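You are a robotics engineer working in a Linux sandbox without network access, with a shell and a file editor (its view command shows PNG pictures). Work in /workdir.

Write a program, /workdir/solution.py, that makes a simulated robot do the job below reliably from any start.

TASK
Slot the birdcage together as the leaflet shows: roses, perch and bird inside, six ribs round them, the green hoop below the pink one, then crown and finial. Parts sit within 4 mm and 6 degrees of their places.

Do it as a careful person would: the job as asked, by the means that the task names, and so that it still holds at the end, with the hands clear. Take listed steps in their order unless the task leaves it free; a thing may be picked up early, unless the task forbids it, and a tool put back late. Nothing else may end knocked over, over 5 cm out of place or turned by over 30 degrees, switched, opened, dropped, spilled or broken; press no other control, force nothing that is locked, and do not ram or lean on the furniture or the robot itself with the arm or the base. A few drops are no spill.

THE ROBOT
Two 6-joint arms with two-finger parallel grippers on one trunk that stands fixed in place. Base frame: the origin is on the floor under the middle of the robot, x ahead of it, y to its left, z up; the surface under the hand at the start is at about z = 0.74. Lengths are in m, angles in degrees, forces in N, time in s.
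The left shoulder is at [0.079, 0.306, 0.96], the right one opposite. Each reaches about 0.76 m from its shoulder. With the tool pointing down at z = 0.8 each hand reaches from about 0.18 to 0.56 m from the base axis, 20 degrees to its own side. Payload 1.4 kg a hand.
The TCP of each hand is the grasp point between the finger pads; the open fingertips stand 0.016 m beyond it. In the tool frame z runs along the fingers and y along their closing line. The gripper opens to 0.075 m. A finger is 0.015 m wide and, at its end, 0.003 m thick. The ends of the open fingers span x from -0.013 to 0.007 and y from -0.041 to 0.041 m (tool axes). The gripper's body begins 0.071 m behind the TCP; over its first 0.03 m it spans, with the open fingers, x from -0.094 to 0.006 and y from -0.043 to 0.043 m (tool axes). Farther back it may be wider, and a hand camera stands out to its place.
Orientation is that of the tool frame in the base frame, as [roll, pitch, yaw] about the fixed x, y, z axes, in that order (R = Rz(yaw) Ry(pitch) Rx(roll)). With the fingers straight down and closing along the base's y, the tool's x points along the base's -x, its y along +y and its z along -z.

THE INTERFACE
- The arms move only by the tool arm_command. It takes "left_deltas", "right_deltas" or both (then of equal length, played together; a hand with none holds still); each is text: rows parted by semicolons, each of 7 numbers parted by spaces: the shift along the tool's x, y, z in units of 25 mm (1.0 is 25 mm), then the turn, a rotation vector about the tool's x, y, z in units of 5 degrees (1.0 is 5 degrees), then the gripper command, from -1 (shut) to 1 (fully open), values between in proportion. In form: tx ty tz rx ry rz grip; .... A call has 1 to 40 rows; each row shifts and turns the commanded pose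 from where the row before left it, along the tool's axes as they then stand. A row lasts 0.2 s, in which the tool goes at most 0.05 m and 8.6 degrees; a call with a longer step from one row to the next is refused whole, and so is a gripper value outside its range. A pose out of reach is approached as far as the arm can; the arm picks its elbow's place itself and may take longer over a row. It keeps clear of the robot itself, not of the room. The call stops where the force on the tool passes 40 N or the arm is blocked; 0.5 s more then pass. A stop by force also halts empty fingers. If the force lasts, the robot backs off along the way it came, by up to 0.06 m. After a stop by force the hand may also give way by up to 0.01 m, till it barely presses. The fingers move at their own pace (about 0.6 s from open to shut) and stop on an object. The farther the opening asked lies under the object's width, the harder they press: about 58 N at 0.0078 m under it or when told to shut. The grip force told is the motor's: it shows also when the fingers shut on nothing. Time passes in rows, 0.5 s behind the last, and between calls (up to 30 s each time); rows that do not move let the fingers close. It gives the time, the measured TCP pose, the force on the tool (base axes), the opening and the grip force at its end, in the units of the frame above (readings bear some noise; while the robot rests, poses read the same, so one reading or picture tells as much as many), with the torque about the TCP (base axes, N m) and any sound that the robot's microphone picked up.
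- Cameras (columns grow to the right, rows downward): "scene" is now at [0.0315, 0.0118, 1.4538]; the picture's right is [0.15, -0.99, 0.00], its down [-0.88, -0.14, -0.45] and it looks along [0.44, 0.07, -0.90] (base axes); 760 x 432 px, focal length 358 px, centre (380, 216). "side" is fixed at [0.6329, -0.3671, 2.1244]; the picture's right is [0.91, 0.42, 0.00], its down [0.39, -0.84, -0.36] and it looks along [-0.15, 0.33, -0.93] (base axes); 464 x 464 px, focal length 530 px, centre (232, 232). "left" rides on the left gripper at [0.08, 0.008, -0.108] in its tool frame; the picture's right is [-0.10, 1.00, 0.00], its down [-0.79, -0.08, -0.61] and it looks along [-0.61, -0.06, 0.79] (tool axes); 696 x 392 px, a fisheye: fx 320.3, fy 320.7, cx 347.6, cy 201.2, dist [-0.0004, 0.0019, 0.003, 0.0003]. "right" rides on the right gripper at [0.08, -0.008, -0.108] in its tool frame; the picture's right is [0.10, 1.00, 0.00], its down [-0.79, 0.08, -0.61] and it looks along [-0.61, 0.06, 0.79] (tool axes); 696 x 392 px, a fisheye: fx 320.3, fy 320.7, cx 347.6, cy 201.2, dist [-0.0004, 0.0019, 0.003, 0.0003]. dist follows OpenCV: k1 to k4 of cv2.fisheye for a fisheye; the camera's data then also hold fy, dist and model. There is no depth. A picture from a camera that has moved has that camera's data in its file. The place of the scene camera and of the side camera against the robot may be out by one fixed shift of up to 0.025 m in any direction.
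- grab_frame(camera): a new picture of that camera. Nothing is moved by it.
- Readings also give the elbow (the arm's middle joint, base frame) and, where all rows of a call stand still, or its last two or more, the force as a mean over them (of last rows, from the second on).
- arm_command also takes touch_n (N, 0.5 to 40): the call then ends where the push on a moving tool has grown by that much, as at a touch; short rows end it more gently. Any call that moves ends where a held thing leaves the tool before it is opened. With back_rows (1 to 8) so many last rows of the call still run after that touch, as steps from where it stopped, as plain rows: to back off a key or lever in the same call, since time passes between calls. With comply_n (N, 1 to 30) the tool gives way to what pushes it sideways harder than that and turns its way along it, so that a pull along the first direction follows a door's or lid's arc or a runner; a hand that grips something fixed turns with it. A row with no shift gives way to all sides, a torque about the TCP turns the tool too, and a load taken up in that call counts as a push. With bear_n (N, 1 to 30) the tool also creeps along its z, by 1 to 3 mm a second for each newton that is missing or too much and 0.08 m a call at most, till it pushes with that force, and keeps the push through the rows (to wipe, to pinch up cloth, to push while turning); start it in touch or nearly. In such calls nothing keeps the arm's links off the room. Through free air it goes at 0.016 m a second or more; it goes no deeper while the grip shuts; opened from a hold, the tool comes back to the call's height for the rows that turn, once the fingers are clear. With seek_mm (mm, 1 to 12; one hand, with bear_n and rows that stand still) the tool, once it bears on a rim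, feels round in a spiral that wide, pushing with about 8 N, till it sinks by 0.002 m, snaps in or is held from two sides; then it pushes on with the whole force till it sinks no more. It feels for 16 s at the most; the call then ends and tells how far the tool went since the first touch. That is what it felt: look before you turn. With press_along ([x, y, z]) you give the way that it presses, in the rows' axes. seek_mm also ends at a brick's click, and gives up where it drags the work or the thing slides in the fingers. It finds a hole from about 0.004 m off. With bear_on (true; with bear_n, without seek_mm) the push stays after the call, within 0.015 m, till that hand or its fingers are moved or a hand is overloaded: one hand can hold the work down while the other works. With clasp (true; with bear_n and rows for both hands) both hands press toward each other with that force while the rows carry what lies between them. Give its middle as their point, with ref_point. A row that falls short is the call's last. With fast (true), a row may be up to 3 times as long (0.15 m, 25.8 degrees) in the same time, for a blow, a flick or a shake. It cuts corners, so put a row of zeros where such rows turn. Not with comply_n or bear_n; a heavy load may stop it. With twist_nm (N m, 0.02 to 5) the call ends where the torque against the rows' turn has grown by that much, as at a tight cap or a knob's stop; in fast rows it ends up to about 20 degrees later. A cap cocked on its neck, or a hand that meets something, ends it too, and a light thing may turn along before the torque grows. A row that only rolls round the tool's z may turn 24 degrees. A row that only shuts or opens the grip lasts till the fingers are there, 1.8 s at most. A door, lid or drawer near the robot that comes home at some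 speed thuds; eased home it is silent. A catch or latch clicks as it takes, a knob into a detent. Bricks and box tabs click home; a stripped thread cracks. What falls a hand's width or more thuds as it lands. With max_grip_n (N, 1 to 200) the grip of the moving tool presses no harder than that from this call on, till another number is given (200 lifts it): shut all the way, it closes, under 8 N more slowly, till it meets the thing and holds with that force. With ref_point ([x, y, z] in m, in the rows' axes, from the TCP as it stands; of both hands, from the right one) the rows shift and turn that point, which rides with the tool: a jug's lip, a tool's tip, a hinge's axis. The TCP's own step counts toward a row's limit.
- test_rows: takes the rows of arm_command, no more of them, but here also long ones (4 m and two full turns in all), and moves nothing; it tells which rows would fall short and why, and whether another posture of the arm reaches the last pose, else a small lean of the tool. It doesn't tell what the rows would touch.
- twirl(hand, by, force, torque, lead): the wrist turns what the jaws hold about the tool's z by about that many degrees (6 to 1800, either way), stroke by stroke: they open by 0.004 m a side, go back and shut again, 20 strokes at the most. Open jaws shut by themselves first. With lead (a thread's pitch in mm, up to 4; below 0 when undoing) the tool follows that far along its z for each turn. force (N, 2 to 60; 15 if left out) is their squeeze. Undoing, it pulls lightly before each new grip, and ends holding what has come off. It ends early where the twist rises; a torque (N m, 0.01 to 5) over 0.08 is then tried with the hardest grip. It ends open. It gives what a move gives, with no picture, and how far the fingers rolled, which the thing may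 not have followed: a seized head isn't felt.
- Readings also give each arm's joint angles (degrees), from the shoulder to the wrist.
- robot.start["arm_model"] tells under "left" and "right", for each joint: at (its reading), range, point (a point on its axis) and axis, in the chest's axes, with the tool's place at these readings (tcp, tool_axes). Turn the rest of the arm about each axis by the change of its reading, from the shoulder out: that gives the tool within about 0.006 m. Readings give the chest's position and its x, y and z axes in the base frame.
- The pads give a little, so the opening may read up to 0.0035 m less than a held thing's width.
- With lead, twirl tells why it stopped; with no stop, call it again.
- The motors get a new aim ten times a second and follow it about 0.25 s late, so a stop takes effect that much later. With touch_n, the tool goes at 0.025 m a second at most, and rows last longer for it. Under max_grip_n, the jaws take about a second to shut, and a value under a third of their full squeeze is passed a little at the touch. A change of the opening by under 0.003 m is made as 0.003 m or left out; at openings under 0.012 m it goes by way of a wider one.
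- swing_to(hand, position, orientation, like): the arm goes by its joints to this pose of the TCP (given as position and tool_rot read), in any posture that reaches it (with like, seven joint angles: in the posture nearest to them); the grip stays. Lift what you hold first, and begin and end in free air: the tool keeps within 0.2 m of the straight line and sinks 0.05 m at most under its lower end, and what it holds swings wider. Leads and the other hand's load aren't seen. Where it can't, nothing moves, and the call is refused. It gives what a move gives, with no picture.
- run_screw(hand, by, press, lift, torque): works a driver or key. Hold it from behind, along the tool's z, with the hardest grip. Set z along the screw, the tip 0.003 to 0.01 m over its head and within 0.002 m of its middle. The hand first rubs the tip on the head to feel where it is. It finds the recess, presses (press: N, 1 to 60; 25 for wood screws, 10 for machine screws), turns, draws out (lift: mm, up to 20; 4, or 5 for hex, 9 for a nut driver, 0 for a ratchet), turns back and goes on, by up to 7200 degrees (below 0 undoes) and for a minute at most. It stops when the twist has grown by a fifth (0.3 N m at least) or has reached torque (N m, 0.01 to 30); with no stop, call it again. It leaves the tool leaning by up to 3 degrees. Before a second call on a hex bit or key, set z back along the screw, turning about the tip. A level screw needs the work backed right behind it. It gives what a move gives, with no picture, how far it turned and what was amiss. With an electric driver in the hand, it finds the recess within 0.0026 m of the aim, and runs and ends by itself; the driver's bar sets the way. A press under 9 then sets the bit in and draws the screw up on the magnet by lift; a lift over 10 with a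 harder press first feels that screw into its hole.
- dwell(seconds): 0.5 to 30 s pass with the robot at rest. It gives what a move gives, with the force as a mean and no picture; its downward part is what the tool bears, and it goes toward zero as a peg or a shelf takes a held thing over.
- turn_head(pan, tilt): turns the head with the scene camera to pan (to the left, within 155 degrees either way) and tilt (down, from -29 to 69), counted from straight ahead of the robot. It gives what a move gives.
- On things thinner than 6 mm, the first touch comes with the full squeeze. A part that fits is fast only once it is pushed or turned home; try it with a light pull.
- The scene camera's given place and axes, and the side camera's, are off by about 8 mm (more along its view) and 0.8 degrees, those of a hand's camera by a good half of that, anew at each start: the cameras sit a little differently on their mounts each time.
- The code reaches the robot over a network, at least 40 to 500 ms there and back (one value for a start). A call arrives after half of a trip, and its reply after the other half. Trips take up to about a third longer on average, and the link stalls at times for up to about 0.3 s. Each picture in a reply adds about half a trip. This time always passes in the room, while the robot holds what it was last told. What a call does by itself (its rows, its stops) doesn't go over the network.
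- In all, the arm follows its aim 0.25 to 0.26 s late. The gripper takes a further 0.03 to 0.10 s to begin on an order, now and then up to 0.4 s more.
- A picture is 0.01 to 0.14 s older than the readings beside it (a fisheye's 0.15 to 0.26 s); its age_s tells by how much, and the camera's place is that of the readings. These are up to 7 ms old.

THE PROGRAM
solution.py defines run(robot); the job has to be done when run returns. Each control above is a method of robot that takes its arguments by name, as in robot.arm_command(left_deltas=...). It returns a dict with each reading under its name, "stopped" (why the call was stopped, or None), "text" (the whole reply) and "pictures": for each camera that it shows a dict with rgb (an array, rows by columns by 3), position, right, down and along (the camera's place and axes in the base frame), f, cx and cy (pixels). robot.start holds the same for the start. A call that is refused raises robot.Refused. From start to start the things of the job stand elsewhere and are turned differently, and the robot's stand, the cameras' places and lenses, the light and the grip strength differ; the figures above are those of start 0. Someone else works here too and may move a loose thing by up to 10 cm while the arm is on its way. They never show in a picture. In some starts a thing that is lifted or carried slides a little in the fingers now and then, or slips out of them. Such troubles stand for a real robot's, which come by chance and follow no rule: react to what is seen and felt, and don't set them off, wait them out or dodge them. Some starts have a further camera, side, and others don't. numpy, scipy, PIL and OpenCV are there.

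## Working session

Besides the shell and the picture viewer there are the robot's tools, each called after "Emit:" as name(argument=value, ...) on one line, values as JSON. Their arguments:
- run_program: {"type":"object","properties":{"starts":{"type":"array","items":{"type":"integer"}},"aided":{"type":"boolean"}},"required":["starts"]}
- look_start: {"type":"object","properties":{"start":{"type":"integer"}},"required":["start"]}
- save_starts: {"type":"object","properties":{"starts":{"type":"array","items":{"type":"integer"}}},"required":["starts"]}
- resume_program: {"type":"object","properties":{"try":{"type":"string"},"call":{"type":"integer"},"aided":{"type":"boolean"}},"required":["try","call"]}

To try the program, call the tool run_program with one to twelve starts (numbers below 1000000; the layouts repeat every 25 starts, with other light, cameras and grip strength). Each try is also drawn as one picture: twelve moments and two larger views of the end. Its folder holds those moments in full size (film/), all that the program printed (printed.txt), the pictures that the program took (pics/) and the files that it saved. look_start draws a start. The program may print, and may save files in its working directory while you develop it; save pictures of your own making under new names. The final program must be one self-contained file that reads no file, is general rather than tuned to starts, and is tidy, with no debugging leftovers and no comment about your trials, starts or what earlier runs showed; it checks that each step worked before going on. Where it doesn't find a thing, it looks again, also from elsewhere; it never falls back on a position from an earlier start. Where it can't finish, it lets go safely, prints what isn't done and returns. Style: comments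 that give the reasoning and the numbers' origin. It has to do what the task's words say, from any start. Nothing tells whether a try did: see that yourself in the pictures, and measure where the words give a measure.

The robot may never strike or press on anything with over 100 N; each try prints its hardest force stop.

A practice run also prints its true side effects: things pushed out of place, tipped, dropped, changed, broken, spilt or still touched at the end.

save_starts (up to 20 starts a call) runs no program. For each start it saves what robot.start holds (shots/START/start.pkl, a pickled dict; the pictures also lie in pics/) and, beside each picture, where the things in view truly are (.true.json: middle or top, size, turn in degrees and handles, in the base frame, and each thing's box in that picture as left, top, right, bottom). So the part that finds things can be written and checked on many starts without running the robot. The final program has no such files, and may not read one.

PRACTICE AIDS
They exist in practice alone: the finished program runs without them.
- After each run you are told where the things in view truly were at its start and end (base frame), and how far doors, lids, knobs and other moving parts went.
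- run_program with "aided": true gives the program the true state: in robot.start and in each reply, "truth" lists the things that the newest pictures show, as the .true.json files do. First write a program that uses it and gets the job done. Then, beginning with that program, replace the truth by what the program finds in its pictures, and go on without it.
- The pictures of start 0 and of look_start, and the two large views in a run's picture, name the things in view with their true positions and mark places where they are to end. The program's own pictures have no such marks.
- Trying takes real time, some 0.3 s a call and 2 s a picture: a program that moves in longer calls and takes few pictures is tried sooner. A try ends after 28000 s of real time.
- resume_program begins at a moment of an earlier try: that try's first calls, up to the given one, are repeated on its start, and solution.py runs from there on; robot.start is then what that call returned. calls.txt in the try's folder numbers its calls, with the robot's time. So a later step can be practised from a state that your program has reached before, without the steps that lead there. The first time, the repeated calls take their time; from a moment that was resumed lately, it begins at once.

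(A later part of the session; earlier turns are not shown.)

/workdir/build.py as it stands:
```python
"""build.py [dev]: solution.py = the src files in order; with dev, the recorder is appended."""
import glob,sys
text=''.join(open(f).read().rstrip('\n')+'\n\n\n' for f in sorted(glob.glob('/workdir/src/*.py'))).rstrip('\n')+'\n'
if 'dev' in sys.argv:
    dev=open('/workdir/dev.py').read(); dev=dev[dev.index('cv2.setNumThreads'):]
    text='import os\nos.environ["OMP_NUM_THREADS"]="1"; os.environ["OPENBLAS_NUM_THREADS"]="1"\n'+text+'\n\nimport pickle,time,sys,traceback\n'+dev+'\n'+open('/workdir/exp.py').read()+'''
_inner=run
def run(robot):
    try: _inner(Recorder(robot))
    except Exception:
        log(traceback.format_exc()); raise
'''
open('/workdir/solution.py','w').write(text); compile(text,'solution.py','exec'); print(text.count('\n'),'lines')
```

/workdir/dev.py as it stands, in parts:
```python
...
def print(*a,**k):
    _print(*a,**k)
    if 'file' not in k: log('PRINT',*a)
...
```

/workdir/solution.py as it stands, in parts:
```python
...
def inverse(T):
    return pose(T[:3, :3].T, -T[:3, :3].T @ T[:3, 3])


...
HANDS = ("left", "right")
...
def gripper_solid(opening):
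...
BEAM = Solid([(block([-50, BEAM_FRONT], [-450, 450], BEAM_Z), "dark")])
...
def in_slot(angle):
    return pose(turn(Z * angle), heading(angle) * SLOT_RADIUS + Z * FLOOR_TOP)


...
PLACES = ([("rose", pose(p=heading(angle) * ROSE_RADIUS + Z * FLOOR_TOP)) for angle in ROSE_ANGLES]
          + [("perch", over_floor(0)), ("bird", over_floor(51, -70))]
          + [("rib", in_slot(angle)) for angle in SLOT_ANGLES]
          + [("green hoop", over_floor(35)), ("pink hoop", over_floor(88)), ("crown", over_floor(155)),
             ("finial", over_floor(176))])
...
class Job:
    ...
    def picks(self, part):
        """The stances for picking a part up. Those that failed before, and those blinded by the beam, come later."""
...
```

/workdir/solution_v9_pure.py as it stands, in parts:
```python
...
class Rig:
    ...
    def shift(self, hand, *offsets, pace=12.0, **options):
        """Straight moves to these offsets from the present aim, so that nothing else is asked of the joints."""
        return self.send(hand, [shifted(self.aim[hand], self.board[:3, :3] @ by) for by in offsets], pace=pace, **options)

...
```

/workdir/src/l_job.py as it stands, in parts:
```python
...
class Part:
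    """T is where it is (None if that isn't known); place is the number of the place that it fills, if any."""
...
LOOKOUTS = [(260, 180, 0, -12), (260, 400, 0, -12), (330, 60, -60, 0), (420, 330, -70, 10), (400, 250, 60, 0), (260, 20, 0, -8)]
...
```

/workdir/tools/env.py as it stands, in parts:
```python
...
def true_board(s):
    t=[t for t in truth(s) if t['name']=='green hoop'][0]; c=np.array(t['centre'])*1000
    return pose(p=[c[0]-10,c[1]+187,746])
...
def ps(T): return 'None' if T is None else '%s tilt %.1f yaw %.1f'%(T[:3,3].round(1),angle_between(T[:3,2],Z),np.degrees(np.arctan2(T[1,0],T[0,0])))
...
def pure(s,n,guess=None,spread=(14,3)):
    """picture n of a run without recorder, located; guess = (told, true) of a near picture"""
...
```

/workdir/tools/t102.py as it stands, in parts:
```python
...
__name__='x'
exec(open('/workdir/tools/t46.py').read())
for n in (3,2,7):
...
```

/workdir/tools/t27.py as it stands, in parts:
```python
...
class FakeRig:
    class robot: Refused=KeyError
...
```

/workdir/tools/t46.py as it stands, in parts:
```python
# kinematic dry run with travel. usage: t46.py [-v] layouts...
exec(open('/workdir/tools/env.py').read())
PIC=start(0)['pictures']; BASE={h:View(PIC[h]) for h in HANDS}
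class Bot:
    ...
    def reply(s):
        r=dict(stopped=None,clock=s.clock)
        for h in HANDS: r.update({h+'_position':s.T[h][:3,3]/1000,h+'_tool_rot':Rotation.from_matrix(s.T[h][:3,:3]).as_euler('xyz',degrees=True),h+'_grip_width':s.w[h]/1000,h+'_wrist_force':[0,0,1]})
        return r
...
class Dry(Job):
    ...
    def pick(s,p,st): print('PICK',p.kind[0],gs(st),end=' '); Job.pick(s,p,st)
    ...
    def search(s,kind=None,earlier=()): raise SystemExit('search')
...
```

```bash
cd /workdir; export OMP_NUM_THREADS=1 OPENBLAS_NUM_THREADS=1; cat > tools/t105.py <<'E'
import sys
__name__='x'
_real={}
exec(open('/workdir/tools/env.py').read()); real_fit=fit_solid
exec(open('/workdir/tools/t46.py').read())
DICE=np.random.default_rng(3); J=Dry(3)
for k in range(4): J.parts[k].T,J.parts[k].place=PLACES[k][1],k
# stuck rib
R=J.parts[5]; J.parts[4].T,J.parts[4].place=PLACES[4][1],4; keep=R.T; R.T=in_slot(-90); st=[s for s in J.picks(R) if s.grasp.width>4][0]
cmd=J.rig.robot.arm_command; z0=[None]
def stuck(**k):
    r=cmd(**k); b=J.rig.robot; h=st.hand
    if J.hold:
        if z0[0] is None: z0[0]=b.T[h][2,3]
        b.T[h][2,3]=min(b.T[h][2,3],z0[0]+3); print('[call',{a:v for a,v in k.items() if 'deltas' not in a},k[h+'_deltas'].count(';')+1,']')
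    return b.reply()
J.rig.robot.arm_command=stuck
try: J.pick(R,st)
except Trouble as t: print('TROUBLE',t,J.hold,ps(R.T))
J.rig.robot.arm_command=cmd; R.T=keep; J.parts[4].T=J.parts[4].place=None
# search with real far pictures
fit_solid=real_fit; B=true_board(78); seq=iter([62,63,64,65,66,67,68,69,69,71,72,73,73,75,76,74,70,74,70,74,70])
def look(cam):
    n=next(seq); v=pure(78,n,None,(14,3) if n!=64 else (25,3)); print('look',cam,n)
    if v.hand in HANDS: v.screens=[(BEAM,inverse(B)),(gripper_solid(75),v.tool)]
    return v
J.look=look; t=time.time(); print(Job.search(J,'bird'),ps(J.parts[4].T),time.time()-t)
E
python tools/t105.py 2>&1 | tr '\n' ';' | cut -c1-1500; echo; python tools/t46.py 19 14 | grep -a "DONE\|Trying\|OUT OF"; python build.py; python -m pyflakes solution.py 2>&1 | head; awk 'length>140' solution.py | wc -l; rm -rf src_v10; cp -r src src_v10; cp solution.py solution_v10_pure.py
```

```text
3 {'left': array([-0., -1., -1., -1., -1.,  8.]), 'right': array([-0.,  0., -2., -1., -1.,  1.])};PICK r l w14 @[1,-1,73] 75/0/r-10 o32 c2.6 [call {'max_grip_n': 6} 1 ];[call {} 3 ];[call {} 12 ];[call {} 20 ];[call {} 3 ];[call {'max_grip_n': 200} 1 ];TROUBLE the rib sticks in its slot None [  1.1 -58.   14.8] tilt 0.2 yaw -90.3;look left 62;look right 63;look scene 64;look left 65;look right 66;look left 67;look right 68;True [144.4  35.   17.9] tilt 121.4 yaw -15.4 5.40354323387146;

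19 DONE 15/15 clock 560 calls 249 rows 1805 pics 186 cpu 47
14 DONE 15/15 clock 573 calls 241 rows 1906 pics 182 cpu 52
2729 lines
python3.13: No module named pyflakes
0
```

```bash
cd /workdir; ls; du -sh /workdir; cmp solution.py solution_v10_pure.py && echo same; wc solution.py; ls runs
```

```text
__pycache__
build.py
dev.py
dry
exp.py
exp_drop.py
exp_full.py
exp_plain.py
layouts
pics
plan2.py
runs
shots
solution.py
solution_v10_pure.py
solution_v9_pure.py
src
src_v1
src_v10
src_v2
src_v3
src_v4
src_v7
src_v8
src_v9
start0
tools
v
xl.py
xp.py
1.9G	/workdir
same
  2729  19703 152569 solution.py
002_start1
004_start1
005_start9
006_start9
007_start29
007_start4
008_start29
008_start4
008_start54
009_start29
009_start4
009_start54
010_start29
010_start4
010_start54
011_start4
011_start6
011_start7
011_start8
012_start13
012_start7
013_start13
013_start7
014_start10
014_start11
014_start12
014_start13
014_start14
014_start17
014_start22
014_start7
015_start36
015_start39
015_start42
015_start48
016_start25
016_start28
016_start30
016_start44
017_start27
017_start31
017_start33
017_start41
017_start46
017_start47
017_start49
017_start53
018_start51
018_start57
018_start59
018_start60
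018_start62
018_start63
018_start65
018_start79
019_start26
019_start34
019_start37
019_start50
019_start56
019_start68
019_start70
019_start71
020_start43
020_start45
020_start55
020_start61
020_start67
020_start73
020_start84
020_start87
021_start35
021_start67
021_start69
021_start76
022_start35
022_start69
022_start76
022_start94
023_start64
023_start89
023_start93
023_start96
024_start104
024_start114
024_start72
024_start74
024_start77
024_start78
024_start82
024_start83
024_start85
024_start88
024_start90
024_start91
026_start74
027_start74
```

```bash
cd /workdir; grep -n "def search" -A95 src/l_job.py; cat tools/t105.py
```

```text
224:    def search(self, kind=None, earlier=()):
225-        """Looks from one place after another till all parts, or one of this kind, are found. Returns whether they are."""
226-        def lookouts():
227-            for hand in 2 * HANDS:      # one may stand in the other's way at first
228-                self.park(hand)
229-            yield [self.look(camera) for camera in (*HANDS, "scene")] + list(earlier)
230-            for x, y, towards, tilt in LOOKOUTS:
231-                views = []
232-                for hand, side in zip(HANDS, (1, -1)):
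233-                    with contextlib.suppress(Trouble):
234-                        goal = pose(tool_turn(side * towards, tilt), [x, side * y, 965])
235-                        self.travel(hand, inverse(self.rig.board) @ goal, WIDEST)
236-                        views.append(self.look(hand))
237-                yield views
238-            # Far off, a part has too few pixels to be sure of, so the hands go up to what looked most like it.
239-            visited = []
240-            for _, ghost in sorted(hunches, key=lambda hunch: -hunch[0]):
241-                fresh = len(visited) < 3 and not near_any(ghost.T[None], visited, 50, 180)[0]
242-                if fresh and kind in (None, ghost.kind) and self.lost(ghost.kind):
243-                    visited.append(ghost.T)
244-                    yield self.close_views([ghost])
245-
246-        missing, hunches = len(self.lost(kind)), []
247-        for views in lookouts():
248-            hunches += self.spot(views)
249-            if len(self.lost(kind)) < (missing if kind else 1):
250-                return True
251-        return False
252-
253-    def sight(self, part, views):
254-        """Finds the part anew in close pictures, near where it was thought to be. Returns whether it is there."""
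255-        kind, solid, known = part.kind, part.solid, self.things(part)
256-        middle, large = carry(part.T, solid.middle), solid.radius > 50
257-        earlier = [] if large else seen_by(part.views, middle)[:1]        # a second view tells the depth
258-        found = fit_solid(solid, part.T, about_middle(solid, part.T, [2, 2, 0.7], 2), views + earlier, known)
259-        if found.support < (PRESENT if large else 0.8):
260-            showing = seen_by(views, middle)
261-            tries = [sight_at(showing + more, kind, showing[0].pixels(middle), known, [part.T])
262-                     for more in ([earlier, []] if earlier else [[]]) if showing]
263-            found = next((s for s in tries if s.score > max(CONVINCING - 0.05, tries[-1].score - 0.06)), None)
264-        if found is None or not views:
265-            part.T = None
266-            self.spot(views)
267-            return False
268-        part.T, part.views = at_rest(kind, found.T, views[0].T[:3, 3]), views
269-        return True
270-
271-    # -- Holding -------------------------------------------------------------------------------
272-
273-    def check_grip(self):
274-        if self.rig.opening(self.hold.hand) < self.hold.width / 2:
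275-            raise Trouble("the %s has left the fingers" % self.hold.part.kind)
276-
277-    def underside(self):
278-        return carry(self.rig.tool(self.hold.hand) @ self.hold.P, self.hold.part.solid.all_corners)[:, 2].min()
279-
280-    def measure(self, *watchers):
281-        """Finds the held part's pose in the hand, from the hand's own camera and any watchers'. Returns the views."""
282-        rig, hold, part = self.rig, self.hold, self.hold.part
283-        self.check_grip()
284-        own, *others = taken = [self.look(hand) for hand in (hold.hand, *watchers)]
285-        others, screens = [view for view in others if view.located], taken[-1].screens
286-        if others and not own.located:
287-            # The hand's own camera has no mat in view, so the part, as the watcher sees it, tells where the hand is.
288-            spread = rig.doubt(hold.hand, part.T[:3, 3]) + spread_of(1.5, 1)
289-            seen = fit_solid(part.solid, part.T, spread, others, self.things(part))
290-            if seen.support > PRESENT:
291-                noise = spread_at(seen.covariance, seen.T[:3, :3] @ inverse(hold.P)[:3, 3]) + spread_of(1, 0.7)
292-                rig.correct(hold.hand, own, seen.T @ inverse(hold.P), noise)
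293-                screens = own.screens
294-            else:
295-                others = []
296-        for view in taken:
297-            view.screens = screens
298-        self.fit_held(own.tool, [own, *others])
299-        return taken
300-
301-    def fit_held(self, tool, views):
302-        """Between flat pads a part can slide along them and pivot about their closing line, but hardly do more."""
303-        hold, part, known = self.hold, self.hold.part, self.things(self.hold.part)
304-        # The finial's egg fits however it is pivoted, so its peg makes only a small difference, which takes two views to trust.
305-        keen = part.kind == "finial" and len(views) > 1
306-        if part.kind == "rib":
307-            # Its sides lie flat on the pads; fit after fit from one place would heap up a slant that isn't there.
308-            closing = max([*hold.P[:3, :2].T, *-hold.P[:3, :2].T], key=Y.dot)
309-            hold.P = nudged(hold.P, np.r_[0, 0, 0, turn_of(swing(closing, Y)) / 2], Z * 7)
310-
311-        def fit(pivot, mm, degrees, depth=1.0):
312-            T, pads = tool @ nudged(hold.P, np.r_[0, 0, 0, 0, pivot, 0], Z * 7), carry(tool, Z * 7)
313-            sight = unit(pads - views[0].T[:3, 3])
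314-            squash = block_diag(np.eye(3) - (1 - depth) * np.outer(sight, sight), np.eye(3))
315-            spread = squash @ spread_of(mm, degrees, tool[:3, :3]) @ squash
316-            # Without a swell, a shape that is 0.2 mm too thin would be taken to be 3 mm nearer.
317-            return fit_solid(HELD_FINIAL if keen else part.solid, T, spread_at(spread, T[:3, 3] - pads), views, known, swell=0.6)
318-
319-        def worth(f):
import sys
__name__='x'
_real={}
exec(open('/workdir/tools/env.py').read()); real_fit=fit_solid
exec(open('/workdir/tools/t46.py').read())
DICE=np.random.default_rng(3); J=Dry(3)
for k in range(4): J.parts[k].T,J.parts[k].place=PLACES[k][1],k
# stuck rib
R=J.parts[5]; J.parts[4].T,J.parts[4].place=PLACES[4][1],4; keep=R.T; R.T=in_slot(-90); st=[s for s in J.picks(R) if s.grasp.width>4][0]
cmd=J.rig.robot.arm_command; z0=[None]
def stuck(**k):
    r=cmd(**k); b=J.rig.robot; h=st.hand
    if J.hold:
        if z0[0] is None: z0[0]=b.T[h][2,3]
        b.T[h][2,3]=min(b.T[h][2,3],z0[0]+3); print('[call',{a:v for a,v in k.items() if 'deltas' not in a},k[h+'_deltas'].count(';')+1,']')
    return b.reply()
J.rig.robot.arm_command=stuck
try: J.pick(R,st)
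except Trouble as t: print('TROUBLE',t,J.hold,ps(R.T))
J.rig.robot.arm_command=cmd; R.T=keep; J.parts[4].T=J.parts[4].place=None
# search with real far pictures
fit_solid=real_fit; B=true_board(78); seq=iter([62,63,64,65,66,67,68,69,69,71,72,73,73,75,76,74,70,74,70,74,70])
def look(cam):
    n=next(seq); v=pure(78,n,None,(14,3) if n!=64 else (25,3)); print('look',cam,n)
    if v.hand in HANDS: v.screens=[(BEAM,inverse(B)),(gripper_solid(75),v.tool)]
    return v
J.look=look; t=time.time(); print(Job.search(J,'bird'),ps(J.parts[4].T),time.time()-t)
```

```bash
cd /workdir; grep -n "def spot" -A62 src/l_job.py; grep -n "def close_views" -A40 src/l_job.py
```

```text
201:    def spot(self, views):
202-        """Looks for all lost parts in these views: first where they are laid out or belong, then anywhere.
203-
204-        Returns what may be one of them, as pairs of a score and a Part."""
205-        views, hunches = [view for view in views if view.located], []
206-        self.follow_cage(views)
207-        open_places = [(kind, self.target(number)) for number, (kind, _) in enumerate(PLACES) if not self.filling(number)]
208-        due = [(kind, T) for kind, T in open_places if kind == open_places[0][0]]
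209-        for kind, T in [*(("rib", T) for T in IN_RACK), *ON_RAILS.items(), *due]:
210-            if self.lost(kind) and self.vacant(kind, T):
211-                fit = fit_solid(SOLIDS[kind], T, spread_of([1, 1, 0.3], [0.7, 0.7, 1]), views, self.things(), tries=300)
212-                if fit.count > 40 and fit.support > PRESENT:
213-                    self.lost(kind)[0].T = fit.T
214-        # Big parts come first, so that they aren't taken for small ones of their colour.
215-        for kind in ("green hoop", "pink hoop", "crown", "bird", "rose", "perch", "rib", "finial"):
216-            lost = self.lost(kind)
217-            found, doubtful = sightings(views, kind, self.things(), len(lost)) if lost else ((), ())
218-            hunches += [(sighting.score, Part(kind, sighting.T)) for sighting in doubtful]
219-            for part, sighting in zip(lost, found):
220-                part.views = sorted(views, key=lambda view: np.linalg.norm((view.T - sighting.T)[:3, 3]))
221-                part.T = at_rest(kind, sighting.T, part.views[0].T[:3, 3])
222-        return hunches
223-
224-    def search(self, kind=None, earlier=()):
225-        """Looks from one place after another till all parts, or one of this kind, are found. Returns whether they are."""
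226-        def lookouts():
227-            for hand in 2 * HANDS:      # one may stand in the other's way at first
228-                self.park(hand)
229-            yield [self.look(camera) for camera in (*HANDS, "scene")] + list(earlier)
230-            for x, y, towards, tilt in LOOKOUTS:
231-                views = []
232-                for hand, side in zip(HANDS, (1, -1)):
233-                    with contextlib.suppress(Trouble):
234-                        goal = pose(tool_turn(side * towards, tilt), [x, side * y, 965])
235-                        self.travel(hand, inverse(self.rig.board) @ goal, WIDEST)
236-                        views.append(self.look(hand))
237-                yield views
238-            # Far off, a part has too few pixels to be sure of, so the hands go up to what looked most like it.
239-            visited = []
240-            for _, ghost in sorted(hunches, key=lambda hunch: -hunch[0]):
241-                fresh = len(visited) < 3 and not near_any(ghost.T[None], visited, 50, 180)[0]
242-                if fresh and kind in (None, ghost.kind) and self.lost(ghost.kind):
243-                    visited.append(ghost.T)
244-                    yield self.close_views([ghost])
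245-
246-        missing, hunches = len(self.lost(kind)), []
247-        for views in lookouts():
248-            hunches += self.spot(views)
249-            if len(self.lost(kind)) < (missing if kind else 1):
250-                return True
251-        return False
252-
253-    def sight(self, part, views):
254-        """Finds the part anew in close pictures, near where it was thought to be. Returns whether it is there."""
255-        kind, solid, known = part.kind, part.solid, self.things(part)
256-        middle, large = carry(part.T, solid.middle), solid.radius > 50
257-        earlier = [] if large else seen_by(part.views, middle)[:1]        # a second view tells the depth
258-        found = fit_solid(solid, part.T, about_middle(solid, part.T, [2, 2, 0.7], 2), views + earlier, known)
259-        if found.support < (PRESENT if large else 0.8):
260-            showing = seen_by(views, middle)
261-            tries = [sight_at(showing + more, kind, showing[0].pixels(middle), known, [part.T])
262-                     for more in ([earlier, []] if earlier else [[]]) if showing]
263-            found = next((s for s in tries if s.score > max(CONVINCING - 0.05, tries[-1].score - 0.06)), None)
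188:    def close_views(self, parts):
189-        """Pictures of these parts from both hands, as far as each can get a sight of them."""
190-        points = np.vstack([carry(part.T, part.solid.skin(5.0)) for part in parts])
191-        return [self.look(hand) for hand in HANDS if self.watch(hand, points[::len(points) // 300 + 1], parts)]
192-
193-    # -- Finding -------------------------------------------------------------------------------
194-
195-    def lost(self, kind=None):
196-        return [p for p in self.parts if p.T is None and kind in (None, p.kind)]
197-
198-    def loose(self, kind):
199-        return [p for p in self.parts if p.kind == kind and p.place is None and p.T is not None]
200-
201-    def spot(self, views):
202-        """Looks for all lost parts in these views: first where they are laid out or belong, then anywhere.
203-
204-        Returns what may be one of them, as pairs of a score and a Part."""
205-        views, hunches = [view for view in views if view.located], []
206-        self.follow_cage(views)
207-        open_places = [(kind, self.target(number)) for number, (kind, _) in enumerate(PLACES) if not self.filling(number)]
208-        due = [(kind, T) for kind, T in open_places if kind == open_places[0][0]]
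209-        for kind, T in [*(("rib", T) for T in IN_RACK), *ON_RAILS.items(), *due]:
210-            if self.lost(kind) and self.vacant(kind, T):
211-                fit = fit_solid(SOLIDS[kind], T, spread_of([1, 1, 0.3], [0.7, 0.7, 1]), views, self.things(), tries=300)
212-                if fit.count > 40 and fit.support > PRESENT:
213-                    self.lost(kind)[0].T = fit.T
214-        # Big parts come first, so that they aren't taken for small ones of their colour.
215-        for kind in ("green hoop", "pink hoop", "crown", "bird", "rose", "perch", "rib", "finial"):
216-            lost = self.lost(kind)
217-            found, doubtful = sightings(views, kind, self.things(), len(lost)) if lost else ((), ())
218-            hunches += [(sighting.score, Part(kind, sighting.T)) for sighting in doubtful]
219-            for part, sighting in zip(lost, found):
220-                part.views = sorted(views, key=lambda view: np.linalg.norm((view.T - sighting.T)[:3, 3]))
221-                part.T = at_rest(kind, sighting.T, part.views[0].T[:3, 3])
222-        return hunches
223-
224-    def search(self, kind=None, earlier=()):
225-        """Looks from one place after another till all parts, or one of this kind, are found. Returns whether they are."""
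226-        def lookouts():
227-            for hand in 2 * HANDS:      # one may stand in the other's way at first
228-                self.park(hand)
```

```bash
cd /workdir; export OMP_NUM_THREADS=1 OPENBLAS_NUM_THREADS=1; cat > tools/t106.py <<'E'
import sys
__name__='x'
exec(open('/workdir/tools/t46.py').read())
DICE=np.random.default_rng(3); J=Dry(3)
for k in range(4): J.parts[k].T,J.parts[k].place=PLACES[k][1],k
ghostT=J.parts[4].T.copy(); J.parts[4].T=None
n=[0]
def spot(views):
    n[0]+=1; print('spot',n[0],len(views))
    if n[0]>len(LOOKOUTS)+2: J.parts[4].T=ghostT; return []
    return [(0.5,Part('bird',ghostT)),(0.6,Part('bird',shift([60,0,0])@ghostT if 'shift' in globals() else ghostT))]
J.spot=spot
t=time.time(); print(Job.search(J,'bird'),time.time()-t)
E
timeout 300 python tools/t106.py 2>&1 | tail -20; grep -n "def watch" -A28 src/l_job.py | head -60
```

```text
3 {'left': array([-0., -1., -1., -1., -1.,  8.]), 'right': array([-0.,  0., -2., -1., -1.,  1.])}
Traceback (most recent call last):
  File "/workdir/tools/t106.py", line 13, in <module>
    t=time.time(); print(Job.search(J,'bird'),time.time()-t)
                         ~~~~~~~~~~^^^^^^^^^^
  File "/workdir/src/l_job.py", line 247, in search
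    for views in lookouts():
                 ~~~~~~~~^^
  File "/workdir/src/l_job.py", line 229, in lookouts
    yield [self.look(camera) for camera in (*HANDS, "scene")] + list(earlier)
           ~~~~~~~~~^^^^^^^^
  File "/workdir/src/l_job.py", line 66, in look
    return self.rig.look(camera, self.things(), self.cage())
           ~~~~~~~~~~~~~^^^^^^^^^^^^^^^^^^^^^^^^^^^^^^^^^^^^
  File "<string>", line 29, in look
KeyError: 'scene'
171:    def watch(self, hand, points, but=(), holder_poses=()):
172-        """Brings an empty hand to where it sees these points. Returns whether it got there."""
173-        rig, other = self.rig, OTHER[hand]
174-        poses = np.array([rig.tool(other), *holder_poses])
175-        centres, radii = arm_balls(other, rig.board, poses, rig.opening(other) + SPARE)
176-        room = self.room(other_arm=(centres.reshape(-1, 3), np.tile(radii, len(poses))))
177-        screens = self.things(*but) + [(gripper_solid(round(rig.opening(other))), poses[min(1, len(poses) - 1)]),
178-                                       (BEAM, inverse(rig.board))]
179-        across = points.mean(0) - carry(poses[1], MOUNT[other][:3, 3]) if len(holder_poses) else None
180-        balls = centres[0, radii > 20], radii[radii > 20]
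181-        goals = vantages(room, hand, rig.tool(hand), points, screens, balls, across, self.failed)[:3]
182-        for goal, roundabout in [*((goal, False) for goal in goals), *((goal, True) for goal in goals)]:
183-            with self.remembering(goal):
184-                if np.abs(step_between(rig.tool(hand), goal)).max() < 12 or self.go(hand, goal, None, roundabout):
185-                    return True
186-        return False
187-
188-    def close_views(self, parts):
189-        """Pictures of these parts from both hands, as far as each can get a sight of them."""
190-        points = np.vstack([carry(part.T, part.solid.skin(5.0)) for part in parts])
191-        return [self.look(hand) for hand in HANDS if self.watch(hand, points[::len(points) // 300 + 1], parts)]
192-
193-    # -- Finding -------------------------------------------------------------------------------
194-
195-    def lost(self, kind=None):
196-        return [p for p in self.parts if p.T is None and kind in (None, p.kind)]
197-
198-    def loose(self, kind):
199-        return [p for p in self.parts if p.kind == kind and p.place is None and p.T is not None]
```

```bash
cd /workdir; export OMP_NUM_THREADS=1 OPENBLAS_NUM_THREADS=1; sed -i 's/^J.spot=spot/J.spot=spot; _l=J.look; J.look=lambda c: _l(c if c!="scene" else "left")/' tools/t106.py; timeout 300 python tools/t106.py 2>&1 | tail -20
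```

```text
3 {'left': array([-0., -1., -1., -1., -1.,  8.]), 'right': array([-0.,  0., -2., -1., -1.,  1.])}
spot 1 3
spot 2 2
spot 3 2
spot 4 2
spot 5 2
spot 6 2
spot 7 2
spot 8 2
False 2.7792019844055176
```

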